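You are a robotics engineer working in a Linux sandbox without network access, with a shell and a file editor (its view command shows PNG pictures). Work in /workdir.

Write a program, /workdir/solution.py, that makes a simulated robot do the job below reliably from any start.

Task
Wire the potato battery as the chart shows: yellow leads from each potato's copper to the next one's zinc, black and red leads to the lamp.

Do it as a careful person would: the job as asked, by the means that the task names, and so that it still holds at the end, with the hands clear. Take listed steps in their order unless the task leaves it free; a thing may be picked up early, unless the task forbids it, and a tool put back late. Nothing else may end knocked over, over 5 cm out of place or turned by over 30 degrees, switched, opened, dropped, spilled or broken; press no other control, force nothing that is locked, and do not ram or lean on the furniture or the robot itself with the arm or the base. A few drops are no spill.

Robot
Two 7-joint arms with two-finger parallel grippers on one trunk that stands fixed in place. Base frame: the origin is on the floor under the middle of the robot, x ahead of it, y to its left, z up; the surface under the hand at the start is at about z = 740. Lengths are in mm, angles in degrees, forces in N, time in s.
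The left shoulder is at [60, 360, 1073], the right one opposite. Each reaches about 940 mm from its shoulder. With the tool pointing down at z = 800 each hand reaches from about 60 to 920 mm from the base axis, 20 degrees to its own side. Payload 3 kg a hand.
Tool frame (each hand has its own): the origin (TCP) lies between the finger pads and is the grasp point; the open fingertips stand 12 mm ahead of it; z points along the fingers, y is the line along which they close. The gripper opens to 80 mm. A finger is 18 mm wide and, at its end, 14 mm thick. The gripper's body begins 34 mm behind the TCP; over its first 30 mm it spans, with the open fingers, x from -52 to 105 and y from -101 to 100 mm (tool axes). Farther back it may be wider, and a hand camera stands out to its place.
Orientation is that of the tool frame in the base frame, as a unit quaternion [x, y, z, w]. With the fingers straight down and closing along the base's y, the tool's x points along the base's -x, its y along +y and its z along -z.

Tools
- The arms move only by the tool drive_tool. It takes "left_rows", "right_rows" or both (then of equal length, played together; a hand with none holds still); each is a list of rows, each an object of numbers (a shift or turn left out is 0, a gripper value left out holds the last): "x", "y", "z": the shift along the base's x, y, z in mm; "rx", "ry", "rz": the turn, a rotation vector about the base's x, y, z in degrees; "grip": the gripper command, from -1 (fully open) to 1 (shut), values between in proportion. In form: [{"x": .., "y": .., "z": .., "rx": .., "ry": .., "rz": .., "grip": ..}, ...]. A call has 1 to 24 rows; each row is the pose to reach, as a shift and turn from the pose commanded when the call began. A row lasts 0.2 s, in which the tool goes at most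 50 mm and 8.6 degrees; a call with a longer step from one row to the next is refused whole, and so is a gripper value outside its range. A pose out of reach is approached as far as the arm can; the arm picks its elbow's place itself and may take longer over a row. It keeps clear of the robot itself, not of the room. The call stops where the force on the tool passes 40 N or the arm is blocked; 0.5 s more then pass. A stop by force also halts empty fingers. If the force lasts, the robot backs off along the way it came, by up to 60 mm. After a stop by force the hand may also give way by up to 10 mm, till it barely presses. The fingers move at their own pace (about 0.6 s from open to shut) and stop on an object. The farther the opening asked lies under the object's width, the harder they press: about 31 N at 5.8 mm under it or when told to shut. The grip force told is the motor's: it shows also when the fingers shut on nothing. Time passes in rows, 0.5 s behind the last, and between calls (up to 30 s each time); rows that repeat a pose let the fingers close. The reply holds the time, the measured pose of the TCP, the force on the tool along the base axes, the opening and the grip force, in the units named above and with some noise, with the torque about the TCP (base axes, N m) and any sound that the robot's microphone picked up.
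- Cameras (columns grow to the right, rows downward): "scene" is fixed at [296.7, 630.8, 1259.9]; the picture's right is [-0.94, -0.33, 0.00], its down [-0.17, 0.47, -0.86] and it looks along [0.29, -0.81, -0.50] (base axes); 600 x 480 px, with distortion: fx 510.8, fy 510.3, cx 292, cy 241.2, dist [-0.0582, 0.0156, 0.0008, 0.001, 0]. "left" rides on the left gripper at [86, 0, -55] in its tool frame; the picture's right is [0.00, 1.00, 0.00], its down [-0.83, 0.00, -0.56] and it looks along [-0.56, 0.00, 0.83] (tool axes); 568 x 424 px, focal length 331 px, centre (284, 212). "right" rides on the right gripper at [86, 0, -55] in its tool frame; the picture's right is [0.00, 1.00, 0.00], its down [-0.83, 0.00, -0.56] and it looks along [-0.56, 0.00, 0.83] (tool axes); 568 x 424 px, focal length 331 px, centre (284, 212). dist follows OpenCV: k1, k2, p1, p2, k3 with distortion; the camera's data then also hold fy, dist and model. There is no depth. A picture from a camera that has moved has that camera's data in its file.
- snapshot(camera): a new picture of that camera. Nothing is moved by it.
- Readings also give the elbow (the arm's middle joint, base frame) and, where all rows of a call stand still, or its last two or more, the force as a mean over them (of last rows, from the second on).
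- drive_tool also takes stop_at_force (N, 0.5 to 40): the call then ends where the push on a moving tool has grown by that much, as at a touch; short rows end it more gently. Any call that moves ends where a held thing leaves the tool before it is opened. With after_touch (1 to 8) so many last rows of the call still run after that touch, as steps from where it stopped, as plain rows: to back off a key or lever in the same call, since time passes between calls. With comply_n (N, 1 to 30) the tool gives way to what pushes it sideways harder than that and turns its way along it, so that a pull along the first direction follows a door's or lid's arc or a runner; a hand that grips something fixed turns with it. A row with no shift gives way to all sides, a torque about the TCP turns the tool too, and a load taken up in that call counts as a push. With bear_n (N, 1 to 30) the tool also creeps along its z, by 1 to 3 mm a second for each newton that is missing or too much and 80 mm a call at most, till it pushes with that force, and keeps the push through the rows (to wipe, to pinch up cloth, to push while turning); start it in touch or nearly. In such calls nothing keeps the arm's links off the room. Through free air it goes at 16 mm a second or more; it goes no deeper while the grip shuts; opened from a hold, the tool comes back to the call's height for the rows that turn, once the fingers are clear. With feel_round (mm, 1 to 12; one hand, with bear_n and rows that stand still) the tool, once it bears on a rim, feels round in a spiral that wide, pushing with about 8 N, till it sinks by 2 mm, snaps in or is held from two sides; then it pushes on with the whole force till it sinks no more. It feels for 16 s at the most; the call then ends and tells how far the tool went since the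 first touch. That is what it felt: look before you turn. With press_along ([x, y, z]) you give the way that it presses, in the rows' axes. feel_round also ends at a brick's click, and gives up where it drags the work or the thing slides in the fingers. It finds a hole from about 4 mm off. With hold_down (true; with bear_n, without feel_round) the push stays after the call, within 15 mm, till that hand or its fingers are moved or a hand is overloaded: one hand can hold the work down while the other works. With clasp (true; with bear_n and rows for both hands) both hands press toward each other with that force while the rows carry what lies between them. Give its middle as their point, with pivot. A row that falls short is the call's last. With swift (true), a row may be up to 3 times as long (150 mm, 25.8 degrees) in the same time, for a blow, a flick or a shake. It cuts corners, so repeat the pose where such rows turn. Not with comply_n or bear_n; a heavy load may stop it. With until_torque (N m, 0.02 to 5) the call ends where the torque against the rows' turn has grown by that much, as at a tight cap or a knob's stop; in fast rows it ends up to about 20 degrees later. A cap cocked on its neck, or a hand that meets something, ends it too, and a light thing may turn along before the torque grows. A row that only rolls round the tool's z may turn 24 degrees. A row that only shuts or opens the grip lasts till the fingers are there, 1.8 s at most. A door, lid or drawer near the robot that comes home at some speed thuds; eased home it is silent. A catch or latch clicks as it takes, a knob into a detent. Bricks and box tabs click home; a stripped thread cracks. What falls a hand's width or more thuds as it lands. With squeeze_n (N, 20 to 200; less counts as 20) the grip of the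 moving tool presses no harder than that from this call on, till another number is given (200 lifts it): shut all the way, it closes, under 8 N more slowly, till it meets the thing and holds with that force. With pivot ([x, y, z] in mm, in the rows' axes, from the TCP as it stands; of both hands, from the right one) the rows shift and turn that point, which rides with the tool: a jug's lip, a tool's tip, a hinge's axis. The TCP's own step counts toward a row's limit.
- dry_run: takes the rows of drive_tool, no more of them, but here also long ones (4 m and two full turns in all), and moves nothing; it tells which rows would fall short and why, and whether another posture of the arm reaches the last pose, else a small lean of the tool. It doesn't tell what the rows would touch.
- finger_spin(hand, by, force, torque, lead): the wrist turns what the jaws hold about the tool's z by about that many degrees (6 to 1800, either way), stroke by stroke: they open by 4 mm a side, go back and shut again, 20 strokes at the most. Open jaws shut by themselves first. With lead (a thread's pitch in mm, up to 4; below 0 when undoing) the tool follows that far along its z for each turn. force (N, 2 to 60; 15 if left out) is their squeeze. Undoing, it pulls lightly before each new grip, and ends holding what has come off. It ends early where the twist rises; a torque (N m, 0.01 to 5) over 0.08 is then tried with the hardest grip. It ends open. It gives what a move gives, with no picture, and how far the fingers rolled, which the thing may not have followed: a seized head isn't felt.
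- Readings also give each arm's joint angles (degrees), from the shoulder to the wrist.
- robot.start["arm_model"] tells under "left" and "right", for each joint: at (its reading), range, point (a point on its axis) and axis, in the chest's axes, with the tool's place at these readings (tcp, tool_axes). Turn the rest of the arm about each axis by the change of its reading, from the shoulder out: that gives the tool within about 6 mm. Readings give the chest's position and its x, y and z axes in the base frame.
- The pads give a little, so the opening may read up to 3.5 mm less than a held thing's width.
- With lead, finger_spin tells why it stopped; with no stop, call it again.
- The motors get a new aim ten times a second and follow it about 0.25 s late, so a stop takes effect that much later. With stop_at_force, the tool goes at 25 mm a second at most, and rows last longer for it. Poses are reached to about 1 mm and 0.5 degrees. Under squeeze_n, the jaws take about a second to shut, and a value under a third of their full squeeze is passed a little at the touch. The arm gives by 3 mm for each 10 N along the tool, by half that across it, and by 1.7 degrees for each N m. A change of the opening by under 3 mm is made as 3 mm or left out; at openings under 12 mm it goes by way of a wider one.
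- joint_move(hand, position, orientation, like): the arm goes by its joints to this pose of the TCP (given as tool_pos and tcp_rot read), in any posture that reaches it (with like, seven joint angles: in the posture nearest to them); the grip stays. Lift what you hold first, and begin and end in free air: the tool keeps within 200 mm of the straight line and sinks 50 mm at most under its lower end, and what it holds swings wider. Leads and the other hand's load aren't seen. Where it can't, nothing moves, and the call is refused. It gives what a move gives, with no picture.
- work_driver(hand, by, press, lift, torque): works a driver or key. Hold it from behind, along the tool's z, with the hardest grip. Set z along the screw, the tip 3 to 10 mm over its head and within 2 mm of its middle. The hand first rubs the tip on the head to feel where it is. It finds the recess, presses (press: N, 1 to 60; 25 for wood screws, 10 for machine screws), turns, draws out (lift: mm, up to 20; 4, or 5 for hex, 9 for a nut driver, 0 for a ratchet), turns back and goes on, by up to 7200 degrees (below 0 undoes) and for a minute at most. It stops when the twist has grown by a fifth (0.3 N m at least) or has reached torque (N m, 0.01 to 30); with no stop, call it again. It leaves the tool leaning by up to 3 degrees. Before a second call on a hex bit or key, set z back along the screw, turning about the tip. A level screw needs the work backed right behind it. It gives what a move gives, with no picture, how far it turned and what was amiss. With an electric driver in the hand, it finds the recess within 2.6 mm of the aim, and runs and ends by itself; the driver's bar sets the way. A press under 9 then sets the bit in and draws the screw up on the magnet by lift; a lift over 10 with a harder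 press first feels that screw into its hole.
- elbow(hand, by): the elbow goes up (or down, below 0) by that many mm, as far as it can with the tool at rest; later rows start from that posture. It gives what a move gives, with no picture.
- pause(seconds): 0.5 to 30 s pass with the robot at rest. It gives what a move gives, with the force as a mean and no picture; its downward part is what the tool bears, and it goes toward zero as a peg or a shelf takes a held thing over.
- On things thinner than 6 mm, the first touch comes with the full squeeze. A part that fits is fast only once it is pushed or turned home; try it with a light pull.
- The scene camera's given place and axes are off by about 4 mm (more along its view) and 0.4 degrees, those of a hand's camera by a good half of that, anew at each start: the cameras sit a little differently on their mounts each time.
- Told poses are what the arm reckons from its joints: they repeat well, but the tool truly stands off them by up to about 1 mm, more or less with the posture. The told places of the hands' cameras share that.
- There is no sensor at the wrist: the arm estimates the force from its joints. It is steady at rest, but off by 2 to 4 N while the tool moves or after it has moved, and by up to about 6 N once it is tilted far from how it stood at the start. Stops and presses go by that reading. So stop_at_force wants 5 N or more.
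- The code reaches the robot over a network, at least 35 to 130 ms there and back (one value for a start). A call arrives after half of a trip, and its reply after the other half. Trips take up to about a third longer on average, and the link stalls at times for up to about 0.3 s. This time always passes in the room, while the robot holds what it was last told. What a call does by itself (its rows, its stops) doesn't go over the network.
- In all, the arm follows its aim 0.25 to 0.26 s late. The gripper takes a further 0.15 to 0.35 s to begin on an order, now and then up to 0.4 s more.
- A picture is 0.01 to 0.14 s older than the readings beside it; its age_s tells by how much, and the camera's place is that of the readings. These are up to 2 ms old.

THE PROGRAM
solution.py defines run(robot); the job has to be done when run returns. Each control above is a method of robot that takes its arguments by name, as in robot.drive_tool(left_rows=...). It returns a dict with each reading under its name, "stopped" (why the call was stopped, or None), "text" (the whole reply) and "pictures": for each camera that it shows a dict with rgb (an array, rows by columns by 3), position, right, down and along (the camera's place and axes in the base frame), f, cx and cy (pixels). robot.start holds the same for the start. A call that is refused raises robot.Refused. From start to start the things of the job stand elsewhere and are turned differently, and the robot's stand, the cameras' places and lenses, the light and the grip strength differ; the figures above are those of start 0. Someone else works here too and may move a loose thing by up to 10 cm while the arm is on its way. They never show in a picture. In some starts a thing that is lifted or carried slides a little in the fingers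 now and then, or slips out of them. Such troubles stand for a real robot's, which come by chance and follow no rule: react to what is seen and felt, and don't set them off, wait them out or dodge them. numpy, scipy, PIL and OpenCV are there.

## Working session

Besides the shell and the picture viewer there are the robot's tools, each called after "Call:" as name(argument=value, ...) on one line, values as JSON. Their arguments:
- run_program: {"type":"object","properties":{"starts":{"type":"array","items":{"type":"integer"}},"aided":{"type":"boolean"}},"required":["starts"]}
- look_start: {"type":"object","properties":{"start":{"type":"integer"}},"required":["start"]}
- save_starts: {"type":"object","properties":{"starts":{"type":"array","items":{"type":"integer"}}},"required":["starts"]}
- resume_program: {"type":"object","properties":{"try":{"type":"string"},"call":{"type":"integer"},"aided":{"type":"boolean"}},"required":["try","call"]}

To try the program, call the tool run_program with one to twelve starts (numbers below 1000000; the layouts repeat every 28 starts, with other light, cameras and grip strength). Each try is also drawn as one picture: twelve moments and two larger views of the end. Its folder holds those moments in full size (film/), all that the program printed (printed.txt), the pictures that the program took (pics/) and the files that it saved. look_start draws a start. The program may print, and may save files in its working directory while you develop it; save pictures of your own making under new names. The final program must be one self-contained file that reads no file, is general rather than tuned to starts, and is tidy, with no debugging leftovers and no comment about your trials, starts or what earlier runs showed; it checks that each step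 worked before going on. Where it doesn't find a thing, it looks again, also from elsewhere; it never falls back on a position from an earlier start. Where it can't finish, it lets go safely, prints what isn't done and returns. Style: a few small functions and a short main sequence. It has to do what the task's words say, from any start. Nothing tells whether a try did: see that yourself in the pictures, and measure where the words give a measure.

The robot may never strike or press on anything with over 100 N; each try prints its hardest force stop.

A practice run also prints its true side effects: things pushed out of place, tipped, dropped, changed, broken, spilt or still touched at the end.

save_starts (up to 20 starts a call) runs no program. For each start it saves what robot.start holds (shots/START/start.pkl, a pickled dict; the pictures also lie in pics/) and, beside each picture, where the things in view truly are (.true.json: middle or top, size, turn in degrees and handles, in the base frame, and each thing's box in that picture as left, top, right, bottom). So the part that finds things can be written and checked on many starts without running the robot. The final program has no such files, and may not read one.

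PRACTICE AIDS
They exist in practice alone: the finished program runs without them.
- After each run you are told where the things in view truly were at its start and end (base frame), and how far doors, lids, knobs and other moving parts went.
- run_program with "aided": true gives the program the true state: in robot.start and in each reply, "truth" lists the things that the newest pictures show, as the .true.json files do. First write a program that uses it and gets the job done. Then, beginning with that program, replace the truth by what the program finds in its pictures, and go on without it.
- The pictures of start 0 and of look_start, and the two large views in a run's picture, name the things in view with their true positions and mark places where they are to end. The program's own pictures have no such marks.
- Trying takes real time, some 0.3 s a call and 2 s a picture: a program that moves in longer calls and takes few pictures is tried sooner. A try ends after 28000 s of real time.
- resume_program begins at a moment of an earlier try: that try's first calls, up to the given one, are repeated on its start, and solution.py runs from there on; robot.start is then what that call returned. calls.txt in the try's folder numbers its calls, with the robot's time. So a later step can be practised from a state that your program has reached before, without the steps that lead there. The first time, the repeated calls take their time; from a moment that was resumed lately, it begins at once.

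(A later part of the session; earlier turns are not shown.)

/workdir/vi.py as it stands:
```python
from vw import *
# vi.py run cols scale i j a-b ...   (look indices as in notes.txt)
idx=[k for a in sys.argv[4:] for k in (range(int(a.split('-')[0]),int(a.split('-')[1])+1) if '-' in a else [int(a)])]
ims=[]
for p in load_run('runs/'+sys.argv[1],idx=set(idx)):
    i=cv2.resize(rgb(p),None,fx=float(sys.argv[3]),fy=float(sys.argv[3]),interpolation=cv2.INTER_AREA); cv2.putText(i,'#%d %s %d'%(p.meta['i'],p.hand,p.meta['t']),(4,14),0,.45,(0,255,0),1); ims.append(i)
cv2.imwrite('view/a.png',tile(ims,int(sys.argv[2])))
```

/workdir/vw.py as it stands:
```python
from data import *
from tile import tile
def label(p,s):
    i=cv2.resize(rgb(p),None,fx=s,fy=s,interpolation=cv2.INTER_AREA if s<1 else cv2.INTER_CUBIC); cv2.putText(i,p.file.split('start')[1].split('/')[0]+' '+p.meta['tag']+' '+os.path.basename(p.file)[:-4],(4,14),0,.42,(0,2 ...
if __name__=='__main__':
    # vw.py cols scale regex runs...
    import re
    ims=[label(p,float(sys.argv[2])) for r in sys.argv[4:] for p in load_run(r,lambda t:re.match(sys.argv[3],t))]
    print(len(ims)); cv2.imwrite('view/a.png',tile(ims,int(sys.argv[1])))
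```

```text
truly, at the start (base frame, mm): black lead middle [514.0, 302.0, 744.0]; black lamp plug middle [488.0, 267.0, 746.0], turned -29.0 degrees; zinc nail plug middle [538.0, 271.0, 746.0], turned -107.0 degrees; red lead middle [503.0, 229.0, 756.0]; red lamp plug middle [488.0, 233.0, 747.0], turned -66.0 degrees; copper strip plug middle [431.0, 168.0, 746.0], turned 130.0 degrees; yellow lead middle [710.0, 279.0, 744.0]; copper strip plug middle [790.0, 269.0, 746.0], turned 40.0 degrees; zinc nail plug middle [777.0, 203.0, 746.0], turned -120.0 degrees; yellow lead middle [439.0, -280.0, 760.0]; copper strip plug middle [453.0, -210.0, 747.0], turned -47.0 degrees; zinc nail plug middle [461.0, -348.0, 746.0], turned 138.0 degrees; yellow lead middle [431.0, -32.0, 748.0]; copper strip plug middle [459.0, 61.0, 747.0], turned -135.0 degrees; zinc nail plug middle [436.0, -111.0, 749.0], turned -129.0 degrees; yellow lead middle [682.0, -266.0, 776.0]
truly, at the end (base frame, mm): black lead middle [536.0, -30.0, 808.0]; black lamp plug middle [491.0, 51.0, 748.0], turned 18.0 degrees; zinc nail plug middle [574.0, -47.0, 768.0], turned 57.0 degrees; red lead middle [508.0, 213.0, 756.0]; red lamp plug middle [488.0, 233.0, 746.0], turned -67.0 degrees; copper strip plug middle [434.0, 149.0, 747.0], turned 110.0 degrees; yellow lead middle [483.0, 554.0, 26.0]; copper strip plug middle [445.0, 598.0, 7.0], turned 35.0 degrees; zinc nail plug middle [425.0, 475.0, 32.0], turned -66.0 degrees; yellow lead middle [645.0, -82.0, 810.0]; copper strip plug middle [658.0, -153.0, 795.0], turned -93.0 degrees; zinc nail plug middle [654.0, -94.0, 796.0], turned 91.0 degrees; yellow lead middle [598.0, -140.0, 819.0]; copper strip plug middle [566.0, -193.0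, 795.0], turned -90.0 degrees; zinc nail plug middle [658.0, -193.0, 796.0], turned 81.0 degrees; yellow lead middle [483.0, 44.0, 809.0]
861 s: DEV DROP
1581 s: DEV DROP
1668 s: the fingers missed their aim (they are 0.0 mm apart)
1751 s: the free plug has to be laid down afresh
1869 s: the plug has slid too far in the fingers
1997 s: the free plug has to be laid down afresh
2111 s: the free plug has to be laid down afresh
2217 s: the hand met something above the lead
2270 s: no way was found to take hold of a lead
2329 s: no way was found to take hold of a lead
2391 s: no way was found to take hold of a lead
2490 s: the fingers missed their aim (they are 0.0 mm apart)
2544 s: no way was found to take hold of a lead
2600 s: no way was found to take hold of a lead
2688 s: the hand met something above the lead
2767 s: the hand met something above the lead
2898 s: the plug slipped in the fingers
3022 s: the free plug has to be laid down afresh
3284 s: no way was found to take hold of a lead
3388 s: the free plug has to be laid down afresh
3495 s: the free plug has to be laid down afresh
3564 s: no way was found to take hold of a lead
3625 s: no way was found to take hold of a lead
3724 s: the free plug has to be laid down afresh
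Not done: the yellow lead between 1Cu and 2Zn
Not done: the yellow lead between 3Cu and 4Zn
Not done: the yellow lead between 2Cu and 3Zn
Not done: the yellow lead between 5Cu and 6Zn
Not done: the black lead between 1Zn and black socket
Not done: the red lead between 6Cu and red socket
END 3 3757.2

start 147: the program ran to its end; ended at 7619 s after 6075 calls; force stops 0; side effects: pb lead yellow20 a on the floor; pb lead yellow20 b on the floor; pb lead yellow23 a on the floor; pb lead yellow23 b on the floor; picture: runs/034_start147/film.png
truly, at the start (base frame, mm): black lead middle [399.0, 199.0, 751.0]; black lamp plug middle [383.0, 175.0, 746.0], turned -103.0 degrees; zinc nail plug middle [427.0, 167.0, 746.0], turned -34.0 degrees; red lead middle [534.0, 205.0, 749.0]; red lamp plug middle [479.0, 172.0, 746.0], turned 64.0 degrees; copper strip plug middle [517.0, 169.0, 746.0], turned -128.0 degrees; yellow lead middle [656.0, 143.0, 750.0]; copper strip plug middle [597.0, 159.0, 746.0], turned 151.0 degrees; zinc nail plug middle [677.0, 113.0, 746.0], turned -144.0 degrees; yellow lead middle [390.0, -415.0, 766.0]; copper strip plug middle [371.0, -453.0, 746.0], turned -99.0 degrees; zinc nail plug middle [354.0, -344.0, 746.0], turned 101.0 degrees; yellow lead middle [402.0, -312.0, 771.0]; copper strip plug middle [357.0, -276.0, 746.0], turned -21.0 degrees; zinc nail plug middle [378.0, -340.0, 755.0], turned -29.0 degrees; yellow lead middle [456.0, -268.0, 774.0]
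truly, at the end (base frame, mm): black lead middle [390.0, 207.0, 744.0]; black lamp plug middle [383.0, 177.0, 747.0], turned -60.0 degrees; zinc nail plug middle [429.0, 168.0, 747.0], turned -36.0 degrees; red lead middle [551.0, 199.0, 747.0]; red lamp plug middle [479.0, 171.0, 747.0], turned 68.0 degrees; copper strip plug middle [518.0, 169.0, 747.0], turned -138.0 degrees; yellow lead middle [511.0, -102.0, 793.0]; copper strip plug middle [477.0, -110.0, 774.0], turned 32.0 degrees; zinc nail plug middle [460.0, -159.0, 774.0], turned -147.0 degrees; yellow lead middle [623.0, 323.0, 73.0]; copper strip plug middle [618.0, 353.0, 7.0], turned 2.0 degrees; zinc nail plug middle [672.0, 395.0, 9.0], turned 3.0 degrees; yellow lead middle [566.0, 242.0, 784.0]; copper strip plug middle [623.0, 221.0, 776.0], turned 144.0 degrees; zinc nail plug middle [424.0, 281.0, 747.0], turned -154.0 degrees; yellow lead middle [470.0, 259.0, 776.0]
566 s: DEV DROP
655 s: the free plug has to be laid down afresh
1088 s: the free plug has to be laid down afresh
1209 s: the lead got caught or slipped as it was lifted
1307 s: the lead got caught or slipped as it was lifted
1416 s: no plug was seen hanging clear
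1912 s: a move fell short (stopped in row 4 (right hand): the held thing left the tool; the commanded pose is now the measured one)
3100 s: no plug was seen hanging clear
3530 s: the hand met something above the lead
3608 s: the hand met something above the lead
5960 s: the hand met something above the lead
6371 s: the fingers missed their aim (they are 0.0 mm apart)
7050 s: no way was found to take hold of a lead
7100 s: no way was found to take hold of a lead
7151 s: no way was found to take hold of a lead
7200 s: no way was found to take hold of a lead
7251 s: no way was found to take hold of a lead
7300 s: no way was found to take hold of a lead
7350 s: no way was found to take hold of a lead
7400 s: no way was found to take hold of a lead
7451 s: no way was found to take hold of a lead
7500 s: no way was found to take hold of a lead
7549 s: no way was found to take hold of a lead
7599 s: no way was found to take hold of a lead
Not done: the yellow lead between 1Cu and 2Zn
Not done: the yellow lead between 2Cu and 3Zn
Not done: the yellow lead between 3Cu and 4Zn
Not done: the yellow lead between 4Cu and 5Zn
Not done: the yellow lead between 5Cu and 6Zn
Not done: the black lead between 1Zn and black socket
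Not done: the red lead between 6Cu and red socket
END 1 7619.1

start 149: the program ran to its end; ended at 2311 s after 1698 calls; force stops 0; side effects: none; picture: runs/034_start149/film.png
truly, at the start (base frame, mm): black lead middle [357.0, 178.0, 749.0]; black lamp plug middle [325.0, 125.0, 746.0], turned -128.0 degrees; zinc nail plug middle [357.0, 148.0, 749.0], turned -116.0 degrees; red lead middle [603.0, 247.0, 751.0]; red lamp plug middle [646.0, 239.0, 746.0], turned 3.0 degrees; copper strip plug middle [681.0, 308.0, 746.0], turned -28.0 degrees; yellow lead middle [380.0, 133.0, 755.0]; copper strip plug middle [313.0, 61.0, 746.0], turned -126.0 degrees; zinc nail plug middle [344.0, 207.0, 748.0], turned -152.0 degrees; yellow lead middle [469.0, -246.0, 751.0]; copper strip plug middle [363.0, -211.0, 746.0], turned -62.0 degrees; zinc nail plug middle [571.0, -247.0, 746.0], turned 63.0 degrees; yellow lead middle [486.0, -228.0, 763.0]; copper strip plug middle [634.0, -216.0, 747.0], turned -109.0 degrees; zinc nail plug middle [328.0, -234.0, 746.0], turned 30.0 degrees; yellow lead middle [514.0, -379.0, 755.0]
truly, at the end (base frame, mm): black lead middle [444.0, 28.0, 818.0]; black lamp plug middle [460.0, 115.0, 800.0], turned -10.0 degrees; zinc nail plug middle [460.0, 46.0, 797.0], turned -27.0 degrees; red lead middle [552.0, 56.0, 811.0]; red lamp plug middle [550.0, 115.0, 799.0], turned -9.0 degrees; copper strip plug middle [550.0, 46.0, 795.0], turned -90.0 degrees; yellow lead middle [538.0, -173.0, 806.0]; copper strip plug middle [550.0, -151.0, 797.0], turned -90.0 degrees; zinc nail plug middle [550.0, -92.0, 796.0], turned 78.0 degrees; yellow lead middle [490.0, -229.0, 784.0]; copper strip plug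 middle [460.0, -190.0, 795.0], turned -90.0 degrees; zinc nail plug middle [550.0, -190.0, 795.0], turned -115.0 degrees; yellow lead middle [478.0, 26.0, 795.0]; copper strip plug middle [460.0, 6.0, 795.0], turned 90.0 degrees; zinc nail plug middle [460.0, -52.0, 795.0], turned 62.0 degrees; yellow lead middle [546.0, 21.0, 796.0]
1151 s: DEV DROP
2086 s: DEV DROP
END 14 2310.9

start 150: the program ran to its end; ended at 3302 s after 2371 calls; force stops 0; side effects: none; picture: runs/034_start150/film.png
truly, at the start (base frame, mm): black lead middle [584.0, 189.0, 756.0]; black lamp plug middle [465.0, 232.0, 746.0], turned -159.0 degrees; zinc nail plug middle [619.0, 119.0, 746.0], turned -95.0 degrees; red lead middle [589.0, 164.0, 762.0]; red lamp plug middle [460.0, 82.0, 746.0], turned -156.0 degrees; copper strip plug middle [757.0, 228.0, 746.0], turned 99.0 degrees; yellow lead middle [515.0, 221.0, 750.0]; copper strip plug middle [447.0, 181.0, 747.0], turned -123.0 degrees; zinc nail plug middle [476.0, 188.0, 746.0], turned -101.0 degrees; yellow lead middle [432.0, -278.0, 756.0]; copper strip plug middle [438.0, -210.0, 746.0], turned 36.0 degrees; zinc nail plug middle [512.0, -400.0, 746.0], turned -124.0 degrees; yellow lead middle [563.0, -486.0, 754.0]; copper strip plug middle [486.0, -438.0, 746.0], turned -110.0 degrees; zinc nail plug middle [594.0, -409.0, 746.0], turned 178.0 degrees; yellow lead middle [522.0, -316.0, 771.0]
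truly, at the end (base frame, mm): black lead middle [579.0, 184.0, 757.0]; black lamp plug middle [470.0, 218.0, 747.0], turned -173.0 degrees; red lead middle [592.0, 157.0, 763.0]; red lamp plug middle [458.0, 74.0, 747.0], turned 180.0 degrees; copper strip plug middle [755.0, 229.0, 747.0], turned 99.0 degrees; yellow lead middle [608.0, -71.0, 855.0]; copper strip plug middle [650.0, -102.0, 796.0], turned 90.0 degrees; zinc nail plug middle [599.0, -92.0, 809.0], turned -109.0 degrees; yellow lead middle [665.0, -125.0, 816.0]; copper strip plug middle [650.0, -200.0, 796.0], turned 87.0 degrees; zinc nail plug middle [650.0, -142.0, 795.0], turned -49.0 degrees; yellow lead middle [596.0, -192.0, 807.0]; copper strip plug middle [559.0, -237.0, 795.0], turned 92.0 degrees; zinc nail plug middle [650.0, -240.0, 795.0], turned -165.0 degrees; yellow lead middle [544.0, -150.0, 801.0]; copper strip plug middle [560.0, -142.0, 795.0], turned -87.0 degrees
861 s: DEV DROP
1563 s: DEV DROP
1646 s: the lead is no longer where it was seen
1739 s: the free plug has to be laid down afresh
1859 s: the lead got caught or slipped as it was lifted
2124 s: DEV DROP
2226 s: the free plug has to be laid down afresh
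2297 s: no way was found to take hold of a lead
2360 s: no way was found to take hold of a lead
2421 s: no way was found to take hold of a lead
2484 s: no way was found to take hold of a lead
2546 s: no way was found to take hold of a lead
2609 s: no way was found to take hold of a lead
2668 s: no way was found to take hold of a lead
2728 s: no way was found to take hold of a lead
2789 s: no way was found to take hold of a lead
2853 s: no way was found to take hold of a lead
2915 s: no way was found to take hold of a lead
2975 s: no way was found to take hold of a lead
3034 s: no way was found to take hold of a lead
3095 s: no way was found to take hold of a lead
3154 s: no way was found to take hold of a lead
3212 s: no way was found to take hold of a lead
3272 s: no way was found to take hold of a lead
Not done: the yellow lead between 5Cu and 6Zn
Not done: the black lead between 1Zn and black socket
Not done: the red lead between 6Cu and red socket
END 9 3301.8

start 151: the program ran to its end; ended at 3702 s after 2538 calls; force stops 2, the hardest at 46 N; side effects: pb cell2 tipped; picture: runs/034_start151/film.png
truly, at the start (base frame, mm): black lead middle [398.0, 111.0, 748.0]; black lamp plug middle [401.0, 35.0, 746.0], turned -32.0 degrees; zinc nail plug middle [392.0, 166.0, 746.0], turned -101.0 degrees; red lead middle [671.0, 116.0, 765.0]; red lamp plug middle [688.0, 115.0, 746.0], turned -31.0 degrees; copper strip plug middle [678.0, 19.0, 746.0], turned -47.0 degrees; yellow lead middle [571.0, 119.0, 766.0]; copper strip plug middle [740.0, 116.0, 746.0], turned 59.0 degrees; zinc nail plug middle [420.0, 96.0, 746.0], turned 161.0 degrees; yellow lead middle [368.0, -367.0, 761.0]; copper strip plug middle [370.0, -313.0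, 746.0], turned -146.0 degrees; zinc nail plug middle [373.0, -379.0, 746.0], turned 115.0 degrees; yellow lead middle [421.0, -154.0, 771.0]; copper strip plug middle [425.0, -138.0, 746.0], turned 125.0 degrees; zinc nail plug middle [373.0, -184.0, 748.0], turned 140.0 degrees; yellow lead middle [398.0, -210.0, 754.0]
truly, at the end (base frame, mm): black lead middle [398.0, 110.0, 748.0]; black lamp plug middle [401.0, 35.0, 747.0], turned -32.0 degrees; zinc nail plug middle [392.0, 166.0, 746.0], turned -101.0 degrees; red lead middle [626.0, 112.0, 768.0]; yellow lead middle [490.0, -228.0, 808.0]; copper strip plug middle [441.0, -218.0, 795.0], turned -106.0 degrees; zinc nail plug middle [486.0, -186.0, 776.0], turned 31.0 degrees; yellow lead middle [619.0, 252.0, 753.0]; copper strip plug middle [704.0, 305.0, 747.0], turned -121.0 degrees; zinc nail plug middle [487.0, 265.0, 747.0], turned -59.0 degrees; yellow lead middle [606.0, -525.0, 783.0]; copper strip plug middle [480.0, -546.0, 775.0], turned -175.0 degrees; zinc nail plug middle [601.0, -505.0, 773.0], turned -107.0 degrees; yellow lead middle [628.0, -563.0, 773.0]; copper strip plug middle [589.0, -543.0, 773.0], turned 71.0 degrees; zinc nail plug middle [680.0, -546.0, 747.0], turned -76.0 degrees
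859 s: DEV DROP
974 s: the plug slipped from the fingers
1091 s: the fingers missed their aim (they are 0.0 mm apart)
1142 s: no way was found to take hold of a lead
1241 s: the free plug has to be laid down afresh
1355 s: the fingers met something
1463 s: the plug slipped from the fingers
1584 s: the free plug has to be laid down afresh
1686 s: the fingers missed their aim (they are 0.0 mm apart)
1785 s: the free plug has to be laid down afresh
1887 s: the fingers missed their aim (they are 0.0 mm apart)
2148 s: a move fell short (stopped in row 3 (right hand): the force on the tool passed its limit at 46 N (the readings are from after the stop); the commanded pose is now the measured one)
2273 s: the lead got caught or slipped as it was lifted
2364 s: the lead got caught or slipped as it was lifted
2456 s: the lead got caught or slipped as it was lifted
2622 s: no plug was seen hanging clear
2743 s: the lead got caught or slipped as it was lifted
3060 s: the hanging plug could not be caught
3183 s: the lead got caught or slipped as it was lifted
3293 s: the lead got caught or slipped as it was lifted
3379 s: the lead got caught or slipped as it was lifted
3465 s: the lead got caught or slipped as it was lifted
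3576 s: the lead got caught or slipped as it was lifted
3688 s: the lead got caught or slipped as it was lifted
Not done: the yellow lead between 1Cu and 2Zn
Not done: the yellow lead between 2Cu and 3Zn
Not done: the yellow lead between 3Cu and 4Zn
Not done: the yellow lead between 4Cu and 5Zn
Not done: the yellow lead between 5Cu and 6Zn
Not done: the black lead between 1Zn and black socket
Not done: the red lead between 6Cu and red socket
END 0 3701.7

start 153: the program ran to its end; ended at 3195 s after 2402 calls; force stops 0; side effects: none; picture: runs/034_start153/film.png
truly, at the start (base frame, mm): black lead middle [363.0, 64.0, 743.0]; black lamp plug middle [378.0, -1.0, 747.0], turned -99.0 degrees; zinc nail plug middle [381.0, 73.0, 748.0], turned 116.0 degrees; red lead middle [425.0, 62.0, 754.0]; red lamp plug middle [390.0, 148.0, 747.0], turned 149.0 degrees; copper strip plug middle [375.0, -50.0, 746.0], turned 152.0 degrees; yellow lead middle [470.0, -83.0, 775.0]; copper strip plug middle [408.0, 31.0, 747.0], turned -170.0 degrees; zinc nail plug middle [426.0, -90.0, 746.0], turned 169.0 degrees; yellow lead middle [393.0, -360.0, 761.0]; copper strip plug middle [412.0, -271.0, 746.0], turned -157.0 degrees; zinc nail plug middle [413.0, -353.0, 746.0], turned 81.0 degrees; yellow lead middle [645.0, -325.0, 762.0]; copper strip plug middle [530.0, -356.0, 746.0], turned -117.0 degrees; zinc nail plug middle [677.0, -292.0, 746.0], turned -15.0 degrees; yellow lead middle [410.0, -335.0, 754.0]
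truly, at the end (base frame, mm): black lead middle [363.0, 64.0, 743.0]; black lamp plug middle [378.0, -1.0, 747.0], turned -99.0 degrees; zinc nail plug middle [381.0, 73.0, 748.0], turned 116.0 degrees; red lead middle [425.0, 62.0, 754.0]; red lamp plug middle [390.0, 148.0, 747.0], turned 149.0 degrees; copper strip plug middle [375.0, -50.0, 747.0], turned 148.0 degrees; yellow lead middle [577.0, -186.0, 816.0]; copper strip plug middle [600.0, -251.0, 795.0], turned 92.0 degrees; zinc nail plug middle [600.0, -193.0, 795.0], turned 33.0 degrees; yellow lead middle [544.0, -235.0, 810.0]; copper strip plug middle [510.0, -291.0, 795.0], turned -91.0 degrees; zinc nail plug middle [600.0, -291.0, 795.0], turned 28.0 degrees; yellow lead middle [425.0, -248.0, 767.0]; copper strip plug middle [536.0, -209.0, 773.0], turned 121.0 degrees; zinc nail plug middle [392.0, -235.0, 747.0], turned 19.0 degrees; yellow lead middle [492.0, -141.0, 793.0]
516 s: the lead got caught or slipped as it was lifted
722 s: DEV DROP
810 s: the fingers missed their aim (they are 0.0 mm apart)
915 s: the free plug has to be laid down afresh
1033 s: the free plug has to be laid down afresh
1150 s: the plug has slid too far in the fingers
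1270 s: the free plug has to be laid down afresh
1371 s: the hand met something above the lead
1454 s: the hand met something above the lead
1537 s: the hand met something above the lead
1619 s: the hand met something above the lead
1714 s: the free plug has to be laid down afresh
1825 s: the free plug has to be laid down afresh
1890 s: no way was found to take hold of a lead
2665 s: no way was found to take hold of a lead
2722 s: no way was found to take hold of a lead
2778 s: no way was found to take hold of a lead
2833 s: no way was found to take hold of a lead
2888 s: no way was found to take hold of a lead
2946 s: no way was found to take hold of a lead
3002 s: no way was found to take hold of a lead
3055 s: no way was found to take hold of a lead
3109 s: no way was found to take hold of a lead
3165 s: no way was found to take hold of a lead
Not done: the yellow lead between 2Cu and 3Zn
Not done: the yellow lead between 5Cu and 6Zn
Not done: the black lead between 1Zn and black socket
Not done: the red lead between 6Cu and red socket
END 7 3194.6

start 155: the program ran to its end; ended at 2816 s after 2005 calls; force stops 1, the hardest at 40 N; side effects: none; picture: runs/034_start155/film.png
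truly, at the start (base frame, mm): black lead middle [412.0, -97.0, 745.0]; black lamp plug middle [381.0, 61.0, 746.0], turned 35.0 degrees; zinc nail plug middle [380.0, -154.0, 746.0], turned 142.0 degrees; red lead middle [519.0, 207.0, 752.0]; red lamp plug middle [513.0, 173.0, 746.0], turned -87.0 degrees; copper strip plug middle [554.0, 170.0, 746.0], turned -67.0 degrees; yellow lead middle [527.0, 113.0, 760.0]; copper strip plug middle [393.0, 139.0, 746.0], turned -172.0 degrees; zinc nail plug middle [678.0, 78.0, 746.0], turned -30.0 degrees; yellow lead middle [337.0, -332.0, 703.0]; copper strip plug middle [364.0, -406.0, 746.0], turned 164.0 degrees; zinc nail plug middle [399.0, -281.0, 747.0], turned 55.0 degrees; yellow lead middle [390.0, -360.0, 759.0]; copper strip plug middle [415.0, -226.0, 746.0], turned 103.0 degrees; zinc nail plug middle [366.0, -452.0, 746.0], turned 41.0 degrees; yellow lead middle [571.0, -384.0, 762.0]
truly, at the end (base frame, mm): black lead middle [488.0, -1.0, 813.0]; black lamp plug middle [511.0, 16.0, 799.0], turned 145.0 degrees; zinc nail plug middle [510.0, -53.0, 796.0], turned 132.0 degrees; red lead middle [604.0, -52.0, 819.0]; red lamp plug middle [601.0, 16.0, 800.0], turned -170.0 degrees; copper strip plug middle [600.0, -53.0, 795.0], turned -92.0 degrees; yellow lead middle [521.0, -158.0, 802.0]; copper strip plug middle [510.0, -93.0, 795.0], turned -93.0 degrees; zinc nail plug middle [510.0, -151.0, 795.0], turned -34.0 degrees; yellow lead middle [556.0, -255.0, 802.0]; copper strip plug middle [510.0, -289.0, 795.0], turned 88.0 degrees; zinc nail plug middle [600.0, -290.0, 795.0], turned -175.0 degrees; yellow lead middle [592.0, -171.0, 799.0]; copper strip plug middle [600.0, -249.0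, 795.0], turned 87.0 degrees; zinc nail plug middle [600.0, -191.0, 797.0], turned 66.0 degrees; yellow lead middle [627.0, -75.0, 798.0]
163 s: no plug was seen hanging clear
701 s: DEV DROP
800 s: the free plug has to be laid down afresh
1395 s: another lead hangs on this one
2180 s: DEV DROP
2296 s: a move fell short (stopped in row 3 (right hand): the force on the tool passed its limit at 40 N (the readings are from after the stop) (hand on the other arm); the commanded pose is now the measured one)
END 14 2816.3

start 167: the program ran to its end; ended at 2462 s after 2009 calls; force stops 0; side effects: none; picture: runs/034_start167/film.png
truly, at the start (base frame, mm): black lead middle [511.0, -172.0, 743.0]; black lamp plug middle [507.0, -267.0, 746.0], turned -173.0 degrees; zinc nail plug middle [479.0, -82.0, 746.0], turned -176.0 degrees; red lead middle [660.0, 187.0, 744.0]; red lamp plug middle [626.0, 129.0, 746.0], turned -41.0 degrees; copper strip plug middle [668.0, 122.0, 746.0], turned -104.0 degrees; yellow lead middle [612.0, 86.0, 758.0]; copper strip plug middle [743.0, 184.0, 746.0], turned -121.0 degrees; zinc nail plug middle [466.0, -6.0, 746.0], turned -92.0 degrees; yellow lead middle [554.0, -380.0, 765.0]; copper strip plug middle [671.0, -404.0, 746.0], turned -92.0 degrees; zinc nail plug middle [469.0, -379.0, 746.0], turned -134.0 degrees; yellow lead middle [561.0, -472.0, 762.0]; copper strip plug middle [534.0, -540.0, 746.0], turned 35.0 degrees; zinc nail plug middle [530.0, -374.0, 746.0], turned 144.0 degrees; yellow lead middle [524.0, -370.0, 762.0]
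truly, at the end (base frame, mm): black lead middle [512.0, -172.0, 743.0]; black lamp plug middle [511.0, -267.0, 747.0], turned -173.0 degrees; zinc nail plug middle [479.0, -82.0, 747.0], turned -176.0 degrees; red lead middle [660.0, 187.0, 744.0]; red lamp plug middle [626.0, 129.0, 746.0], turned -41.0 degrees; copper strip plug middle [668.0, 122.0, 746.0], turned -104.0 degrees; yellow lead middle [612.0, 86.0, 758.0]; copper strip plug middle [743.0, 184.0, 746.0], turned -121.0 degrees; zinc nail plug middle [466.0, -6.0, 746.0], turned -92.0 degrees; yellow lead middle [579.0, -226.0, 809.0]; copper strip plug middle [610.0, -242.0, 795.0], turned 93.0 degrees; zinc nail plug middle [610.0, -300.0, 796.0], turned 167.0 degrees; yellow lead middle [590.0, -328.0, 793.0]; copper strip plug middle [700.0, -300.0, 795.0], turned 89.0 degrees; zinc nail plug middle [609.0, -321.0, 794.0], turned -79.0 degrees; yellow lead middle [630.0, -307.0, 819.0]
1124 s: DEV DROP
1219 s: the free plug has to be laid down afresh
1286 s: no way was found to take hold of a lead
1370 s: the fingers missed their aim (they are 0.0 mm apart)
1418 s: no way was found to take hold of a lead
1473 s: no way was found to take hold of a lead
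1527 s: no way was found to take hold of a lead
1581 s: no way was found to take hold of a lead
1636 s: no way was found to take hold of a lead
1693 s: no way was found to take hold of a lead
1745 s: no way was found to take hold of a lead
1799 s: no way was found to take hold of a lead
1852 s: no way was found to take hold of a lead
1906 s: no way was found to take hold of a lead
1958 s: no way was found to take hold of a lead
2014 s: no way was found to take hold of a lead
2065 s: no way was found to take hold of a lead
2119 s: no way was found to take hold of a lead
2171 s: no way was found to take hold of a lead
2224 s: no way was found to take hold of a lead
2279 s: no way was found to take hold of a lead
2332 s: no way was found to take hold of a lead
2387 s: no way was found to take hold of a lead
2438 s: no way was found to take hold of a lead
Not done: the yellow lead between 3Cu and 4Zn
Not done: the yellow lead between 4Cu and 5Zn
Not done: the yellow lead between 5Cu and 6Zn
Not done: the black lead between 1Zn and black socket
Not done: the red lead between 6Cu and red socket
END 6 2461.5

start 160: the program ran to its end; ended at 3271 s after 2547 calls; force stops 0; side effects: none; picture: runs/034_start160/film.png
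truly, at the start (base frame, mm): black lead middle [363.0, -62.0, 745.0]; black lamp plug middle [365.0, -84.0, 746.0], turned -17.0 degrees; zinc nail plug middle [324.0, -52.0, 746.0], turned 165.0 degrees; red lead middle [583.0, 110.0, 767.0]; red lamp plug middle [647.0, 46.0, 746.0], turned -28.0 degrees; copper strip plug middle [507.0, 65.0, 775.0], turned -94.0 degrees; yellow lead middle [384.0, 35.0, 758.0]; copper strip plug middle [333.0, 21.0, 746.0], turned 167.0 degrees; zinc nail plug middle [402.0, 16.0, 746.0], turned -95.0 degrees; yellow lead middle [405.0, -442.0, 765.0]; copper strip plug middle [312.0, -462.0, 746.0], turned 172.0 degrees; zinc nail plug middle [529.0, -396.0, 746.0], turned 85.0 degrees; yellow lead middle [352.0, -285.0, 751.0]; copper strip plug middle [325.0, -199.0, 746.0], turned -144.0 degrees; zinc nail plug middle [351.0, -296.0, 748.0], turned 38.0 degrees; yellow lead middle [697.0, -481.0, 755.0]
truly, at the end (base frame, mm): black lead middle [444.0, -182.0, 799.0]; black lamp plug middle [434.0, -266.0, 774.0], turned -94.0 degrees; zinc nail plug middle [460.0, -104.0, 795.0], turned -95.0 degrees; red lead middle [583.0, 110.0, 767.0]; red lamp plug middle [647.0, 46.0, 746.0], turned -28.0 degrees; copper strip plug middle [507.0, 65.0, 775.0], turned -94.0 degrees; yellow lead middle [448.0, -221.0, 810.0]; copper strip plug middle [460.0, -242.0, 795.0], turned -93.0 degrees; zinc nail plug middle [460.0, -300.0, 796.0], turned -49.0 degrees; yellow lead middle [427.0, -158.0, 801.0]; copper strip plug middle [460.0, -144.0, 795.0], turned 93.0 degrees; zinc nail plug middle [460.0, -202.0, 795.0], turned 167.0 degrees; yellow lead middle [518.0, -312.0, 811.0]; copper strip plug middle [460.0, -340.0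, 795.0], turned -87.0 degrees; zinc nail plug middle [550.0, -340.0, 795.0], turned -135.0 degrees; yellow lead middle [540.0, -232.0, 803.0]
195 s: no plug was seen hanging clear
753 s: DEV DROP
849 s: the free plug has to be laid down afresh
999 s: the plug slipped in the fingers
1118 s: the free plug has to be laid down afresh
2314 s: DEV DROP
2368 s: no way was found to take hold of a lead
2421 s: no way was found to take hold of a lead
2473 s: no way was found to take hold of a lead
2524 s: no way was found to take hold of a lead
2577 s: no way was found to take hold of a lead
2627 s: no way was found to take hold of a lead
2676 s: no way was found to take hold of a lead
2727 s: no way was found to take hold of a lead
2779 s: no way was found to take hold of a lead
2831 s: no way was found to take hold of a lead
2881 s: no way was found to take hold of a lead
2936 s: no way was found to take hold of a lead
2988 s: no way was found to take hold of a lead
3038 s: no way was found to take hold of a lead
3092 s: no way was found to take hold of a lead
3144 s: no way was found to take hold of a lead
3195 s: no way was found to take hold of a lead
3249 s: no way was found to take hold of a lead
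Not done: the black lead between 1Zn and black socket
Not done: the red lead between 6Cu and red socket
END 11 3271.0
```

```bash
cd /workdir; rm -f DROP; grep -c "" runs/034_start140/notes.txt; ls runs/034_start140/pics | wc -l; grep -h SETBACK runs/0{26,31,32}_start*/notes.txt | cut -d' ' -f4- | sed 's/^ *//; s/^#[0-9]* //; s/^SETBACK //' | cut -c1-70 | sort | uniq -c | sort -rn; grep -c " free " runs/0{26,31,32}_start*/notes.txt | grep -v ':0'
```

```text
676
2220
     93 a move fell short (out of reach)
     65 a lead's free plug was not seen
     19 the lead got caught or slipped as it was lifted
     18 no plug was seen hanging clear
     14 another lead hangs on this one
      9 the hand met something above the lead
      8 no way was found to take hold of a lead
      7 the lead is no longer where it was seen
      5 the fingers missed their aim (they are 0.0 mm apart)
      4 the plug has slid too far in the fingers
      4 the fingers missed their aim (they are 11.9 mm apart)
      3 -1.0025 is not a number from -1 to 1
      2 the free plug has to be laid down afresh
      2 the fingers missed their aim (they are 11.6 mm apart)
      2 a move fell short (stopped in row 2 (right hand): the arm was blocked 
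      1 the plug did not enter its hole
      1 the fingers missed their aim (they are 24.8 mm apart)
      1 the fingers missed their aim (they are 11.5 mm apart)
      1 the fingers missed their aim (they are 11.2 mm apart)
      1 the fingers missed their aim (they are 10.5 mm apart)
      1 the fingers missed their aim (they are 0.7 mm apart)
      1 the fingers met something
      1 a plug did not go home
      1 a move fell short (stopped in row 4 (right hand): the arm was blocked;
runs/026_start100/notes.txt:21
runs/026_start101/notes.txt:20
runs/026_start104/notes.txt:17
runs/032_start112/notes.txt:20
runs/032_start132/notes.txt:25
```

```bash
cd /workdir && python sm.py 034 140 141 143 | cut -c1-230
```

```text
034_start140 
 99#53 yL [-108 17 -18] 2Zn 1Cu 
 388#112 yR [91 -232 -11] 3Zn 2Cu 
 703#182 yR [-181 -220 -24] 4Zn 3Cu 
 982#241 yR [-12 -292 -12] 4Cu [#274 SOUND heard: thud] [#274 DEV DROP] 
 1214#297 yL [73 44 4] [#298 free plug has to be laid dow] [#300 reach] [#300 reach] 
 1312#321 yL zin[28 -4 7] 5Zn 
 1464#349 yL cop[52 333 -41] 5Cu 6Zn 
 1771#414 bL [-156 174 -44] [STOP stopped in row 4 (left hand): the force on the tool changed ] [#415 hand met something above lea] 
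 1852#438 bL bla[-141 206 -41] 1Zn black 
 2114#489 rL [-170 263 -44] red [#516 SOUND heard: thud] [#516 DEV DROP] [#539 no way was found to take hol] [#562 no way was found to take hol] 
 2441#585 rR [-4 29 14] [#586 free plug has to be laid dow] 
 2552#609 rL [-128 98 -36] [#610 free plug has to be laid dow] [#612 SOUND heard: thud] 
 2664#633 rL cop[-143 141 -41] 6Cu [#668 PROUD 2Cu] [#668 GONE 4Zn] [#668 GONE 5Zn] [#668 GONE 6Zn] [#668 PROUD black socket] ns [#689 PROUD 2Cu] ns [#710 no way was found to take hol] [#733 PROUD black socket] [#733 no way was fo
 3229#802 yR [41 -114 39] [STOP stopped in row 1 (right hand): the force on the tool changed] [STOP stopped in row 1 (right hand): the force on the tool changed] [#803 free plug has to be laid dow] [#805 SOUND heard: pop] [STOP st
 3329#826 yL [-36 37 23] [STOP stopped in row 3 (left hand): the force on the tool changed ] [#827 free plug has to be laid dow] [STOP stopped in row 5 (left hand): the force on the tool changed ] [#850 GONE 1Cu] [#850 GONE 2Zn] [
 3432#850 yR [-98 -141 30] [STOP stopped in row 5 (right hand): the force on the tool changed] [#854 lead got caught or slipped a] 
 3527#877 yR [-40 -221 51] [STOP stopped in row 1 (right hand): the force on the tool changed] [STOP stopped in row 2 (right hand): the force on the tool changed] [#879 lead got caught or slipped a] 
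 3611#902 yR [-91 -153 1] [STOP stopped in row 2 (right hand): the force on the tool changed] [STOP stopped in row 1 (right hand): the force on the tool changed] [#904 lead got caught or slipped a] 
 3693#927 yR [-48 -199 48] [STOP stopped in row 1 (right hand): the force on the tool changed] [STOP stopped in row 2 (right hand): the force on the tool changed] [#929 lead got caught or slipped a] 
 3784#952 yR [36 -131 27] [STOP stopped in row 3 (right hand): the force on the tool changed] [#954 lead got caught or slipped a] 
 3870#977 yR [-56 -172 38] [STOP stopped in row 4 (right hand): the force on the tool changed] [#978 SOUND heard: pop] [#979 lead got caught or slipped a] 
 3953#1002 yR [32 -144 51] [STOP stopped in row 2 (right hand): the force on the tool changed] [STOP stopped in row 1 (right hand): the force on the tool changed] [#1004 lead got caught or slipped a] 
 4033#1027 yR [-44 -179 48] [#1030 SOUND heard: pop] [#1054 hanging plug could not be ca] [STOP stopped in row 6 (right hand): the force on the tool changed] 
 4206#1077 yR [-109 -111 28] [STOP stopped in row 4 (right hand): the force on the tool changed] [#1079 lead got caught or slipped a] 
 4291#1102 yR [0 -54 33] [STOP stopped in row 2 (right hand): the force on the tool changed] [STOP stopped in row 1 (right hand): the force on the tool changed] [#1104 lead got caught or slipped a] [#1106 END 0]
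034_start141 
 93#53 yR [118 -143 -21] 1Cu 2Zn 
 387#112 yR [-181 -22 -17] 3Zn [#139 SOUND heard: thud] [#139 DEV DROP] 
 619#162 yL cop[-49 61 11] [#163 SOUND heard: pop] [#163 plug has slid too far in fin] [#186 GONE 1Cu] 
 730#186 yL cop[-137 -77 -38] [#187 plug has slid too far in fin] 
 844#210 yL cop[-137 46 -36] [STOP stopped (right hand): the force on the tool passed its limit] [STOP stopped in row 1 (left hand): the force on the tool passed i] [#218 move fell short (stopped in ] [STOP stopped in row 3 (right
 990#241 yL [-155 39 -33] [#242 free plug has to be laid dow] [STOP stopped in row 4 (left hand): the force on the tool changed ] 
 1099#265 yL cop[-127 2 -41] [#266 SOUND heard: pop] [#279 reach] [STOP stopped in row 4 (right hand): the force on the tool changed] [#302 GONE 3Zn] 
 1259#302 yL cop[-131 65 -19] [#303 free plug has to be laid dow] [STOP stopped in row 4 (left hand): the force on the tool changed ] 
 1364#326 yR cop[-144 -29 -41] ns ns [#378 UNSNAPPED 1Cu] ns [#399 plug did not go home] ns [#422 plug did not go home] ns [#445 plug did not go home] ns [#468 plug did not go home] ns [#491 plug did not go home] ns [#514 plug did
 2440#581 yR [-176 1 -33] recatch#615 2Cu [#626 SOUND heard: thud] [#626 DEV DROP] [#649 GONE 1Cu] 
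 2752#649 yL cop[-46 85 10] [#650 free plug has to be laid dow] [STOP stopped in row 3 (left hand): the force on the tool changed ] 
 2861#673 yL cop[-149 -26 -6] [#674 free plug has to be laid dow] [STOP stopped in row 3 (left hand): the force on the tool changed ] 
 2971#697 yL cop[-143 62 -4] [#698 free plug has to be laid dow] [STOP stopped in row 3 (left hand): the force on the tool changed ] 
 3078#721 yL cop[-120 -52 12] [#722 free plug has to be laid dow] [STOP stopped in row 3 (left hand): the force on the tool changed ] [#745 no way was found to take hol] [#768 no way was found to take hol] [#791 no way was found t
034_start143 
 99#53 yR [-103 -88 -14] [#57 SOUND heard: thud, thud] 1Cu 2Zn 
 406#118 yR cop[114 -324 -41] 3Zn 2Cu 
 691#176 yR [-31 -317 -16] 4Zn 3Cu 
 966#234 yR [-158 335 -44] 4Cu [#266 SOUND heard: thud] [#266 DEV DROP] 
 1196#289 yR [98 35 -19] [#290 free plug has to be laid dow] [STOP stopped in row 4 (right hand): the force on the tool changed] 
 1316#313 yL zin[-101 6 -13] 5Zn 
 1474#342 yR cop[-117 31 -33] [STOP stopped in row 13 (right hand): the force on the tool change] [#346 lead got caught or slipped a] 
 1582#369 yR [-126 94 -38] [STOP stopped in row 5 (right hand): the force on the tool changed] [#373 lead got caught or slipped a] 
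 1677#396 yR cop[-110 45 -41] [#397 fingers missed their aim (th] 
 1751#420 yR [-81 78 5] [STOP stopped in row 9 (right hand): the force on the tool changed] [#424 lead got caught or slipped a] 
 1846#447 yR cop[-89 74 -11] [#448 fingers missed their aim (th] 
 1923#471 yR [-88 96 52] [STOP stopped in row 8 (right hand): the force on the tool changed] [#475 lead got caught or slipped a] 
 2015#498 yR cop[-93 83 -14] [STOP stopped in row 1 (right hand): the force on the tool passed ] [#499 SOUND heard: pop] [#499 fingers met something] 
 2100#522 yR [-99 112 10] [STOP stopped in row 9 (right hand): the force on the tool changed] [#526 lead got caught or slipped a] [#549 GONE 1Cu] 
 2198#549 yL [-38 100 39] [#550 free plug has to be laid dow] [STOP stopped in row 1 (left hand): the force on the tool changed ] 
 2298#573 yL [-136 29 27] [#574 free plug has to be laid dow] [STOP stopped in row 5 (left hand): the force on the tool changed ] 
 2401#597 yL [-137 5 39] [#598 free plug has to be laid dow] [STOP stopped in row 1 (left hand): the force on the tool changed ] 
 2504#621 yL [-123 54 30] [#622 free plug has to be laid dow] [STOP stopped in row 1 (left hand): the force on the tool changed ] 
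 2606#645 yL [-127 -41 23] [#646 free plug has to be laid dow] [STOP stopped in row 2 (left hand): the force on the tool changed ] 
 2703#669 yL [-110 -8 10] [#670 free plug has to be laid dow] [STOP stopped in row 2 (left hand): the force on the tool changed ] 
 2803#693 yL [-135 -38 4] [#694 free plug has to be laid dow] [STOP stopped in row 2 (left hand): the force on the tool changed ] 
 2907#717 yL [-139 28 12] [#718 free plug has to be laid dow] [STOP stopped in row 3 (left hand): the force on the tool changed ] 
 3004#741 yL cop[-159 42 -6] [#742 free plug has to be laid dow] [STOP stopped in row 3 (left hand): the force on the tool changed ] 
 3102#765 yL [-141 -23 5] [#766 free plug has to be laid dow] [STOP stopped in row 4 (left hand): the force on the tool changed ] 
 3203#789 yL [-126 -25 -1] [#790 free plug has to be laid dow] [STOP stopped in row 4 (left hand): the force on the tool changed ] 
 3304#813 yL [-159 1 18] [#814 free plug has to be laid dow] [STOP stopped in row 1 (left hand): the force on the tool changed ] 
 3406#837 yL [-163 -36 20] [#838 free plug has to be laid dow] [STOP stopped in row 1 (left hand): the force on the tool changed ] 
 3505#861 yL cop[-168 -15 -8] [#862 free plug has to be laid dow] [STOP stopped in row 3 (left hand): the force on the tool changed ] [#864 SOUND heard: pop, pop, pop] [#864 END 7]
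```

```bash
cd /workdir && grep -H "left the tool\|held thing" runs/0[23]*_start*/notes.txt | cut -c1-150; echo; python sm.py 034 147 | cut -c1-200 | head -40
```

```text
runs/026_start104/notes.txt: 182 #68 STOP stopped in row 4 (left hand): the held thing left the tool; the comman [-0.6 -0.4 -0.4] [-0.5 -0.6 1.2]
runs/034_start144/notes.txt:3223 #753 STOP stopped in row 2 (right hand): the held thing left the tool; the comma [1.2 -0.3 2.2] [-2 0.9 0.5]
runs/034_start147/notes.txt:1912 #438 STOP stopped in row 4 (right hand): the held thing left the tool; the comma [-1.3 2.3 -0.1] [-0.3 0.6 -0.6]
runs/034_start147/notes.txt:1912 #438 SETBACK a move fell short (stopped in row 4 (right hand): the held thing left the tool; the commanded pose is no
runs/034_start150/notes.txt:2243 #490 STOP stopped in row 10 (left hand): the held thing left the tool; the comma [2.3 0.2 0.7] [-0.6 0.3 1.7]
runs/034_start151/notes.txt: 954 #223 STOP stopped in row 1 (left hand): the held thing left the tool; the comman [1.2 -0.5 -1.8] [-0.8 -1.2 2]
runs/034_start153/notes.txt: 324 #87 STOP stopped in row 1 (right hand): the held thing left the tool; the comma [-2.1 0.7 -1.9] [3.6 1.7 -0.4]

034_start147 
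 98#53 yL [-95 -66 -13] 1Cu 2Zn 
 382#112 yR [-85 -162 -8] 2Cu [#144 SOUND heard: thud] [#144 DEV DROP] 
 618#167 yL zin[-124 87 -32] [STOP stopped in row 3 (left hand): the force on the tool changed ] [#168 free plug has to be laid dow] [#170 SOUND heard: pop] [#191 GONE 1Cu] [#191 GONE 2Zn] [#191 GONE 
 721#191 yR [-83 -220 -11] ns ns 1Cu ns ns 2Zn [#256 GONE 1Cu] 
 1050#256 yL [-73 45 42] [#257 free plug has to be laid dow] [STOP stopped in row 1 (left hand): the force on the tool changed ] [#280 GONE 2Zn] 
 1152#280 yL [-85 -51 17] [STOP stopped in row 2 (left hand): the force on the tool changed ] [#284 lead got caught or slipped a] 
 1252#307 yR [-70 -107 23] [STOP stopped in row 4 (right hand): the force on the tool changed] [#309 SOUND heard: pop] [#310 lead got caught or slipped a] 
 1347#333 yL [-97 -0 57] [#336 SOUND heard: thud] [#340 no plug was seen hanging cle] 
 1491#363 yL [-107 -25 12] ns ns 2Zn ns ns 1Cu [#428 GONE 1Cu] [#428 GONE 2Zn] 
 1828#428 yL [77 302 -19] [STOP stopped in row 4 (right hand): the held thing left the tool;] [#438 SOUND heard: thud, thud] [#438 move fell short (stopped in ] [#440 SOUND heard: thud, thud, thud, th
 1989#461 yL cop[88 329 -41] ns ns 2Zn ns ns 1Cu [#525 GONE 1Cu] [#525 GONE 2Zn] 
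 2325#525 yL [-108 69 23] ns ns 1Cu [#563 SOUND heard: thud] ns ns 2Zn [#590 GONE 1Cu] [#590 GONE 2Zn] 
 2663#590 yL [-35 -22 11] ns ns 2Zn ns ns 1Cu [#654 GONE 1Cu] [#654 GONE 2Zn] 
 3000#654 yL [-73 121 10] [#666 no plug was seen hanging cle] 
 3174#689 yR cop[53 -261 -41] ns ns 2Zn ns ns 1Cu [#753 GONE 1Cu] [#753 GONE 2Zn] 
 3500#753 yL [-89 128 -20] [STOP stopped in row 4 (left hand): the force on the tool changed ] [#754 hand met something above lea] 
 3575#777 yL [-104 123 -18] [STOP stopped in row 4 (left hand): the force on the tool changed ] [#778 hand met something above lea] 
 3655#801 yL [-36 118 9] ns ns 2Zn ns ns 1Cu [#862 GONE 1Cu] [#862 GONE 2Zn] 
 3975#862 yL [-85 26 -19] ns ns 2Zn ns ns 1Cu [#924 GONE 1Cu] [#924 GONE 2Zn] 
 4298#924 yL [16 27 13] ns ns 1Cu [#958 SOUND heard: thud] ns ns 2Zn [#988 GONE 1Cu] [#988 GONE 2Zn] 
 4617#988 yL cop[-88 62 -20] ns ns 2Zn ns ns 1Cu [#1032 SOUND heard: thud, thud] [#1053 GONE 1Cu] [#1053 GONE 2Zn] 
 4945#1053 yL [34 404 -29] ns ns 2Zn ns ns 1Cu [#1114 GONE 1Cu] [#1114 GONE 2Zn] 
 5260#1114 yL [-108 69 -1] ns ns 1Cu ns ns 2Zn [#1179 GONE 1Cu] [#1179 GONE 2Zn] 
 5599#1179 yL [-57 -44 2] ns ns 1Cu [#1214 SOUND heard: thud] ns ns 2Zn [#1243 GONE 1Cu] [#1243 GONE 2Zn] 
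 5933#1243 yL [-89 -6 -20] [STOP stopped in row 4 (left hand): the force on the tool changed ] [#1244 hand met something above lea] 
 6006#1267 yL [-87 -68 4] ns ns 1Cu ns ns 2Zn [#1332 GONE 1Cu] [#1332 GONE 2Zn] 
 6337#1332 yL cop[-70 69 7] [#1333 fingers missed their aim (th] 
 6418#1356 yL [-26 27 7] ns ns 2Zn ns ns 1Cu [#1417 GONE 1Cu] [#1417 GONE 2Zn] 
 6734#1417 yL cop[-29 71 7] ns ns 2Zn ns ns 1Cu [#1478 GONE 2Zn] [#1478 no way was found to take hol] [#1501 no way was found to take hol] [#1524 no way was found to take hol] [#1547 no way was found 
```

```bash
cd /workdir && sed -n '/^2664/,/^2900/p' runs/034_start140/notes.txt | cut -c1-170 | head -50
```

```text
2664 #633 plain [-30 -37 0 154 0 63 -30] [-30 -37 1 153 0 64 -30] [0 0 0.1] [0.5 -0.5 0.2]
2664 #633 stands 1Cu 0.93 1
2664 #633 stands 2Zn 0.66 -2
2664 #633 stands 2Cu 0.9 2
2664 #633 stands 3Zn 0.61 -1
2664 #633 stands 3Cu 0.99 0
2664 #633 stands 4Zn 0.65 0
2664 #633 stands 4Cu 0.92 0
2664 #633 stands 5Zn 0.54 -1
2664 #633 stands 5Cu 0.92 2
2664 #633 stands 6Zn 0.65 0
2664 #633 stands 1Zn 0.7 0
2664 #633 stands black socket 0.66 1
2664 #633 stands red socket 0.74 0
2664 #633 free [-133 144 -41] 1.07 red -216.1
2664 #633 GRASP red left ['right', 'left'] copper [-143 141 -41] 81.5 o21
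2695 #634 closed 12.2 [1.6 1.6 0.4]
2718 #637 behind 0.82 0.68 [-10.3 -0.49 6] 0.02 
2732 #642 taken 12 [1.05 -0 12.5] 0 [0.1 -0.99 -0.02]
2744 #643 hold right 12 0.75 [1.21 -0.11 12.9] -0.02 
2744 #644 sight None
2745 #645 sight None
2746 #646 sight [0.45 -0.69 -0]
2749 #646 probe 6 2.8 0 [2.6 -0.2 4.5]
2750 #646 probe 8 3 0 [1.6 -0.8 8.2]
2751 #646 probe 8 5.7 5 [1.5 1.7 5.3]
2752 #646 probe 10 6.1 5 [1.2 1.2 6.9]
2753 #646 probe 12 7.7 5 [0.8 1.3 8]
2761 #646 push True 812.9 [-1.1 -0.2 17.5]
2762 #646 eased 0 [-2.6 -1.5 6.2]
2768 #647 SEATED 6Cu
2816 #668 drift [-30 -37 0 153 0 64 -30] [-38 -37 7 154 5 63 -34]
2818 #668 plain [-30 -37 0 153 0 63 -30] [-30 -37 1 154 0 63 -30] [0.1 0.7 -0.3] [0.5 0.2 0.1]
2818 #668 stands 1Cu 0.54 6
2818 #668 stands 2Zn 0.48 4
2818 #668 stands 2Cu 0.63 4
2818 #668 PROUD 2Cu
2818 #668 stands 3Zn 0.5 -2
2818 #668 stands 3Cu 0.52 -2
2818 #668 stands 4Zn 0.33 2
2818 #668 GONE 4Zn
2818 #668 stands 4Cu 0.46 -1
2818 #668 stands 5Zn 0.38 14
2818 #668 GONE 5Zn
2818 #668 stands 5Cu 0.46 11
2818 #668 stands 6Zn 0.38 15
2818 #668 GONE 6Zn
2818 #668 stands 1Zn 0.44 7
2818 #668 stands black socket 0.6 5
2818 #668 PROUD black socket
```

```bash
cd /workdir && python vi.py 034_start140 3 0.8 622 643 647 657 658 659; sed -n '/^2768/,/^2816/p' runs/034_start140/notes.txt | cut -c1-150; grep -n "" runs/034_start140/calls.txt | awk -F: '$1>1' | awk '{ if ($0 ~ / 27(6[89]|7[0-9]|8[0-9])\./) print }' | cut -c1-140 | head -30
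```

```text
2768 #647 SEATED 6Cu
2816 #668 drift [-30 -37 0 153 0 64 -30] [-38 -37 7 154 5 63 -34]
2055:2055 2768.2 s drive_tool
2056:2056 2768.2 s snapshot
2057:2057 2769.2 s drive_tool
2058:2058 2770.6 s drive_tool
2059:2059 2771.7 s drive_tool
2060:2060 2772.5 s drive_tool
2061:2061 2773.3 s drive_tool
2062:2062 2775.5 s drive_tool
2063:2063 2780.1 s joint_move
2064:2064 2780.9 s drive_tool
2065:2065 2782.1 s drive_tool
2066:2066 2783.2 s drive_tool
2067:2067 2787.3 s drive_tool
2068:2068 2789.2 s joint_move
```

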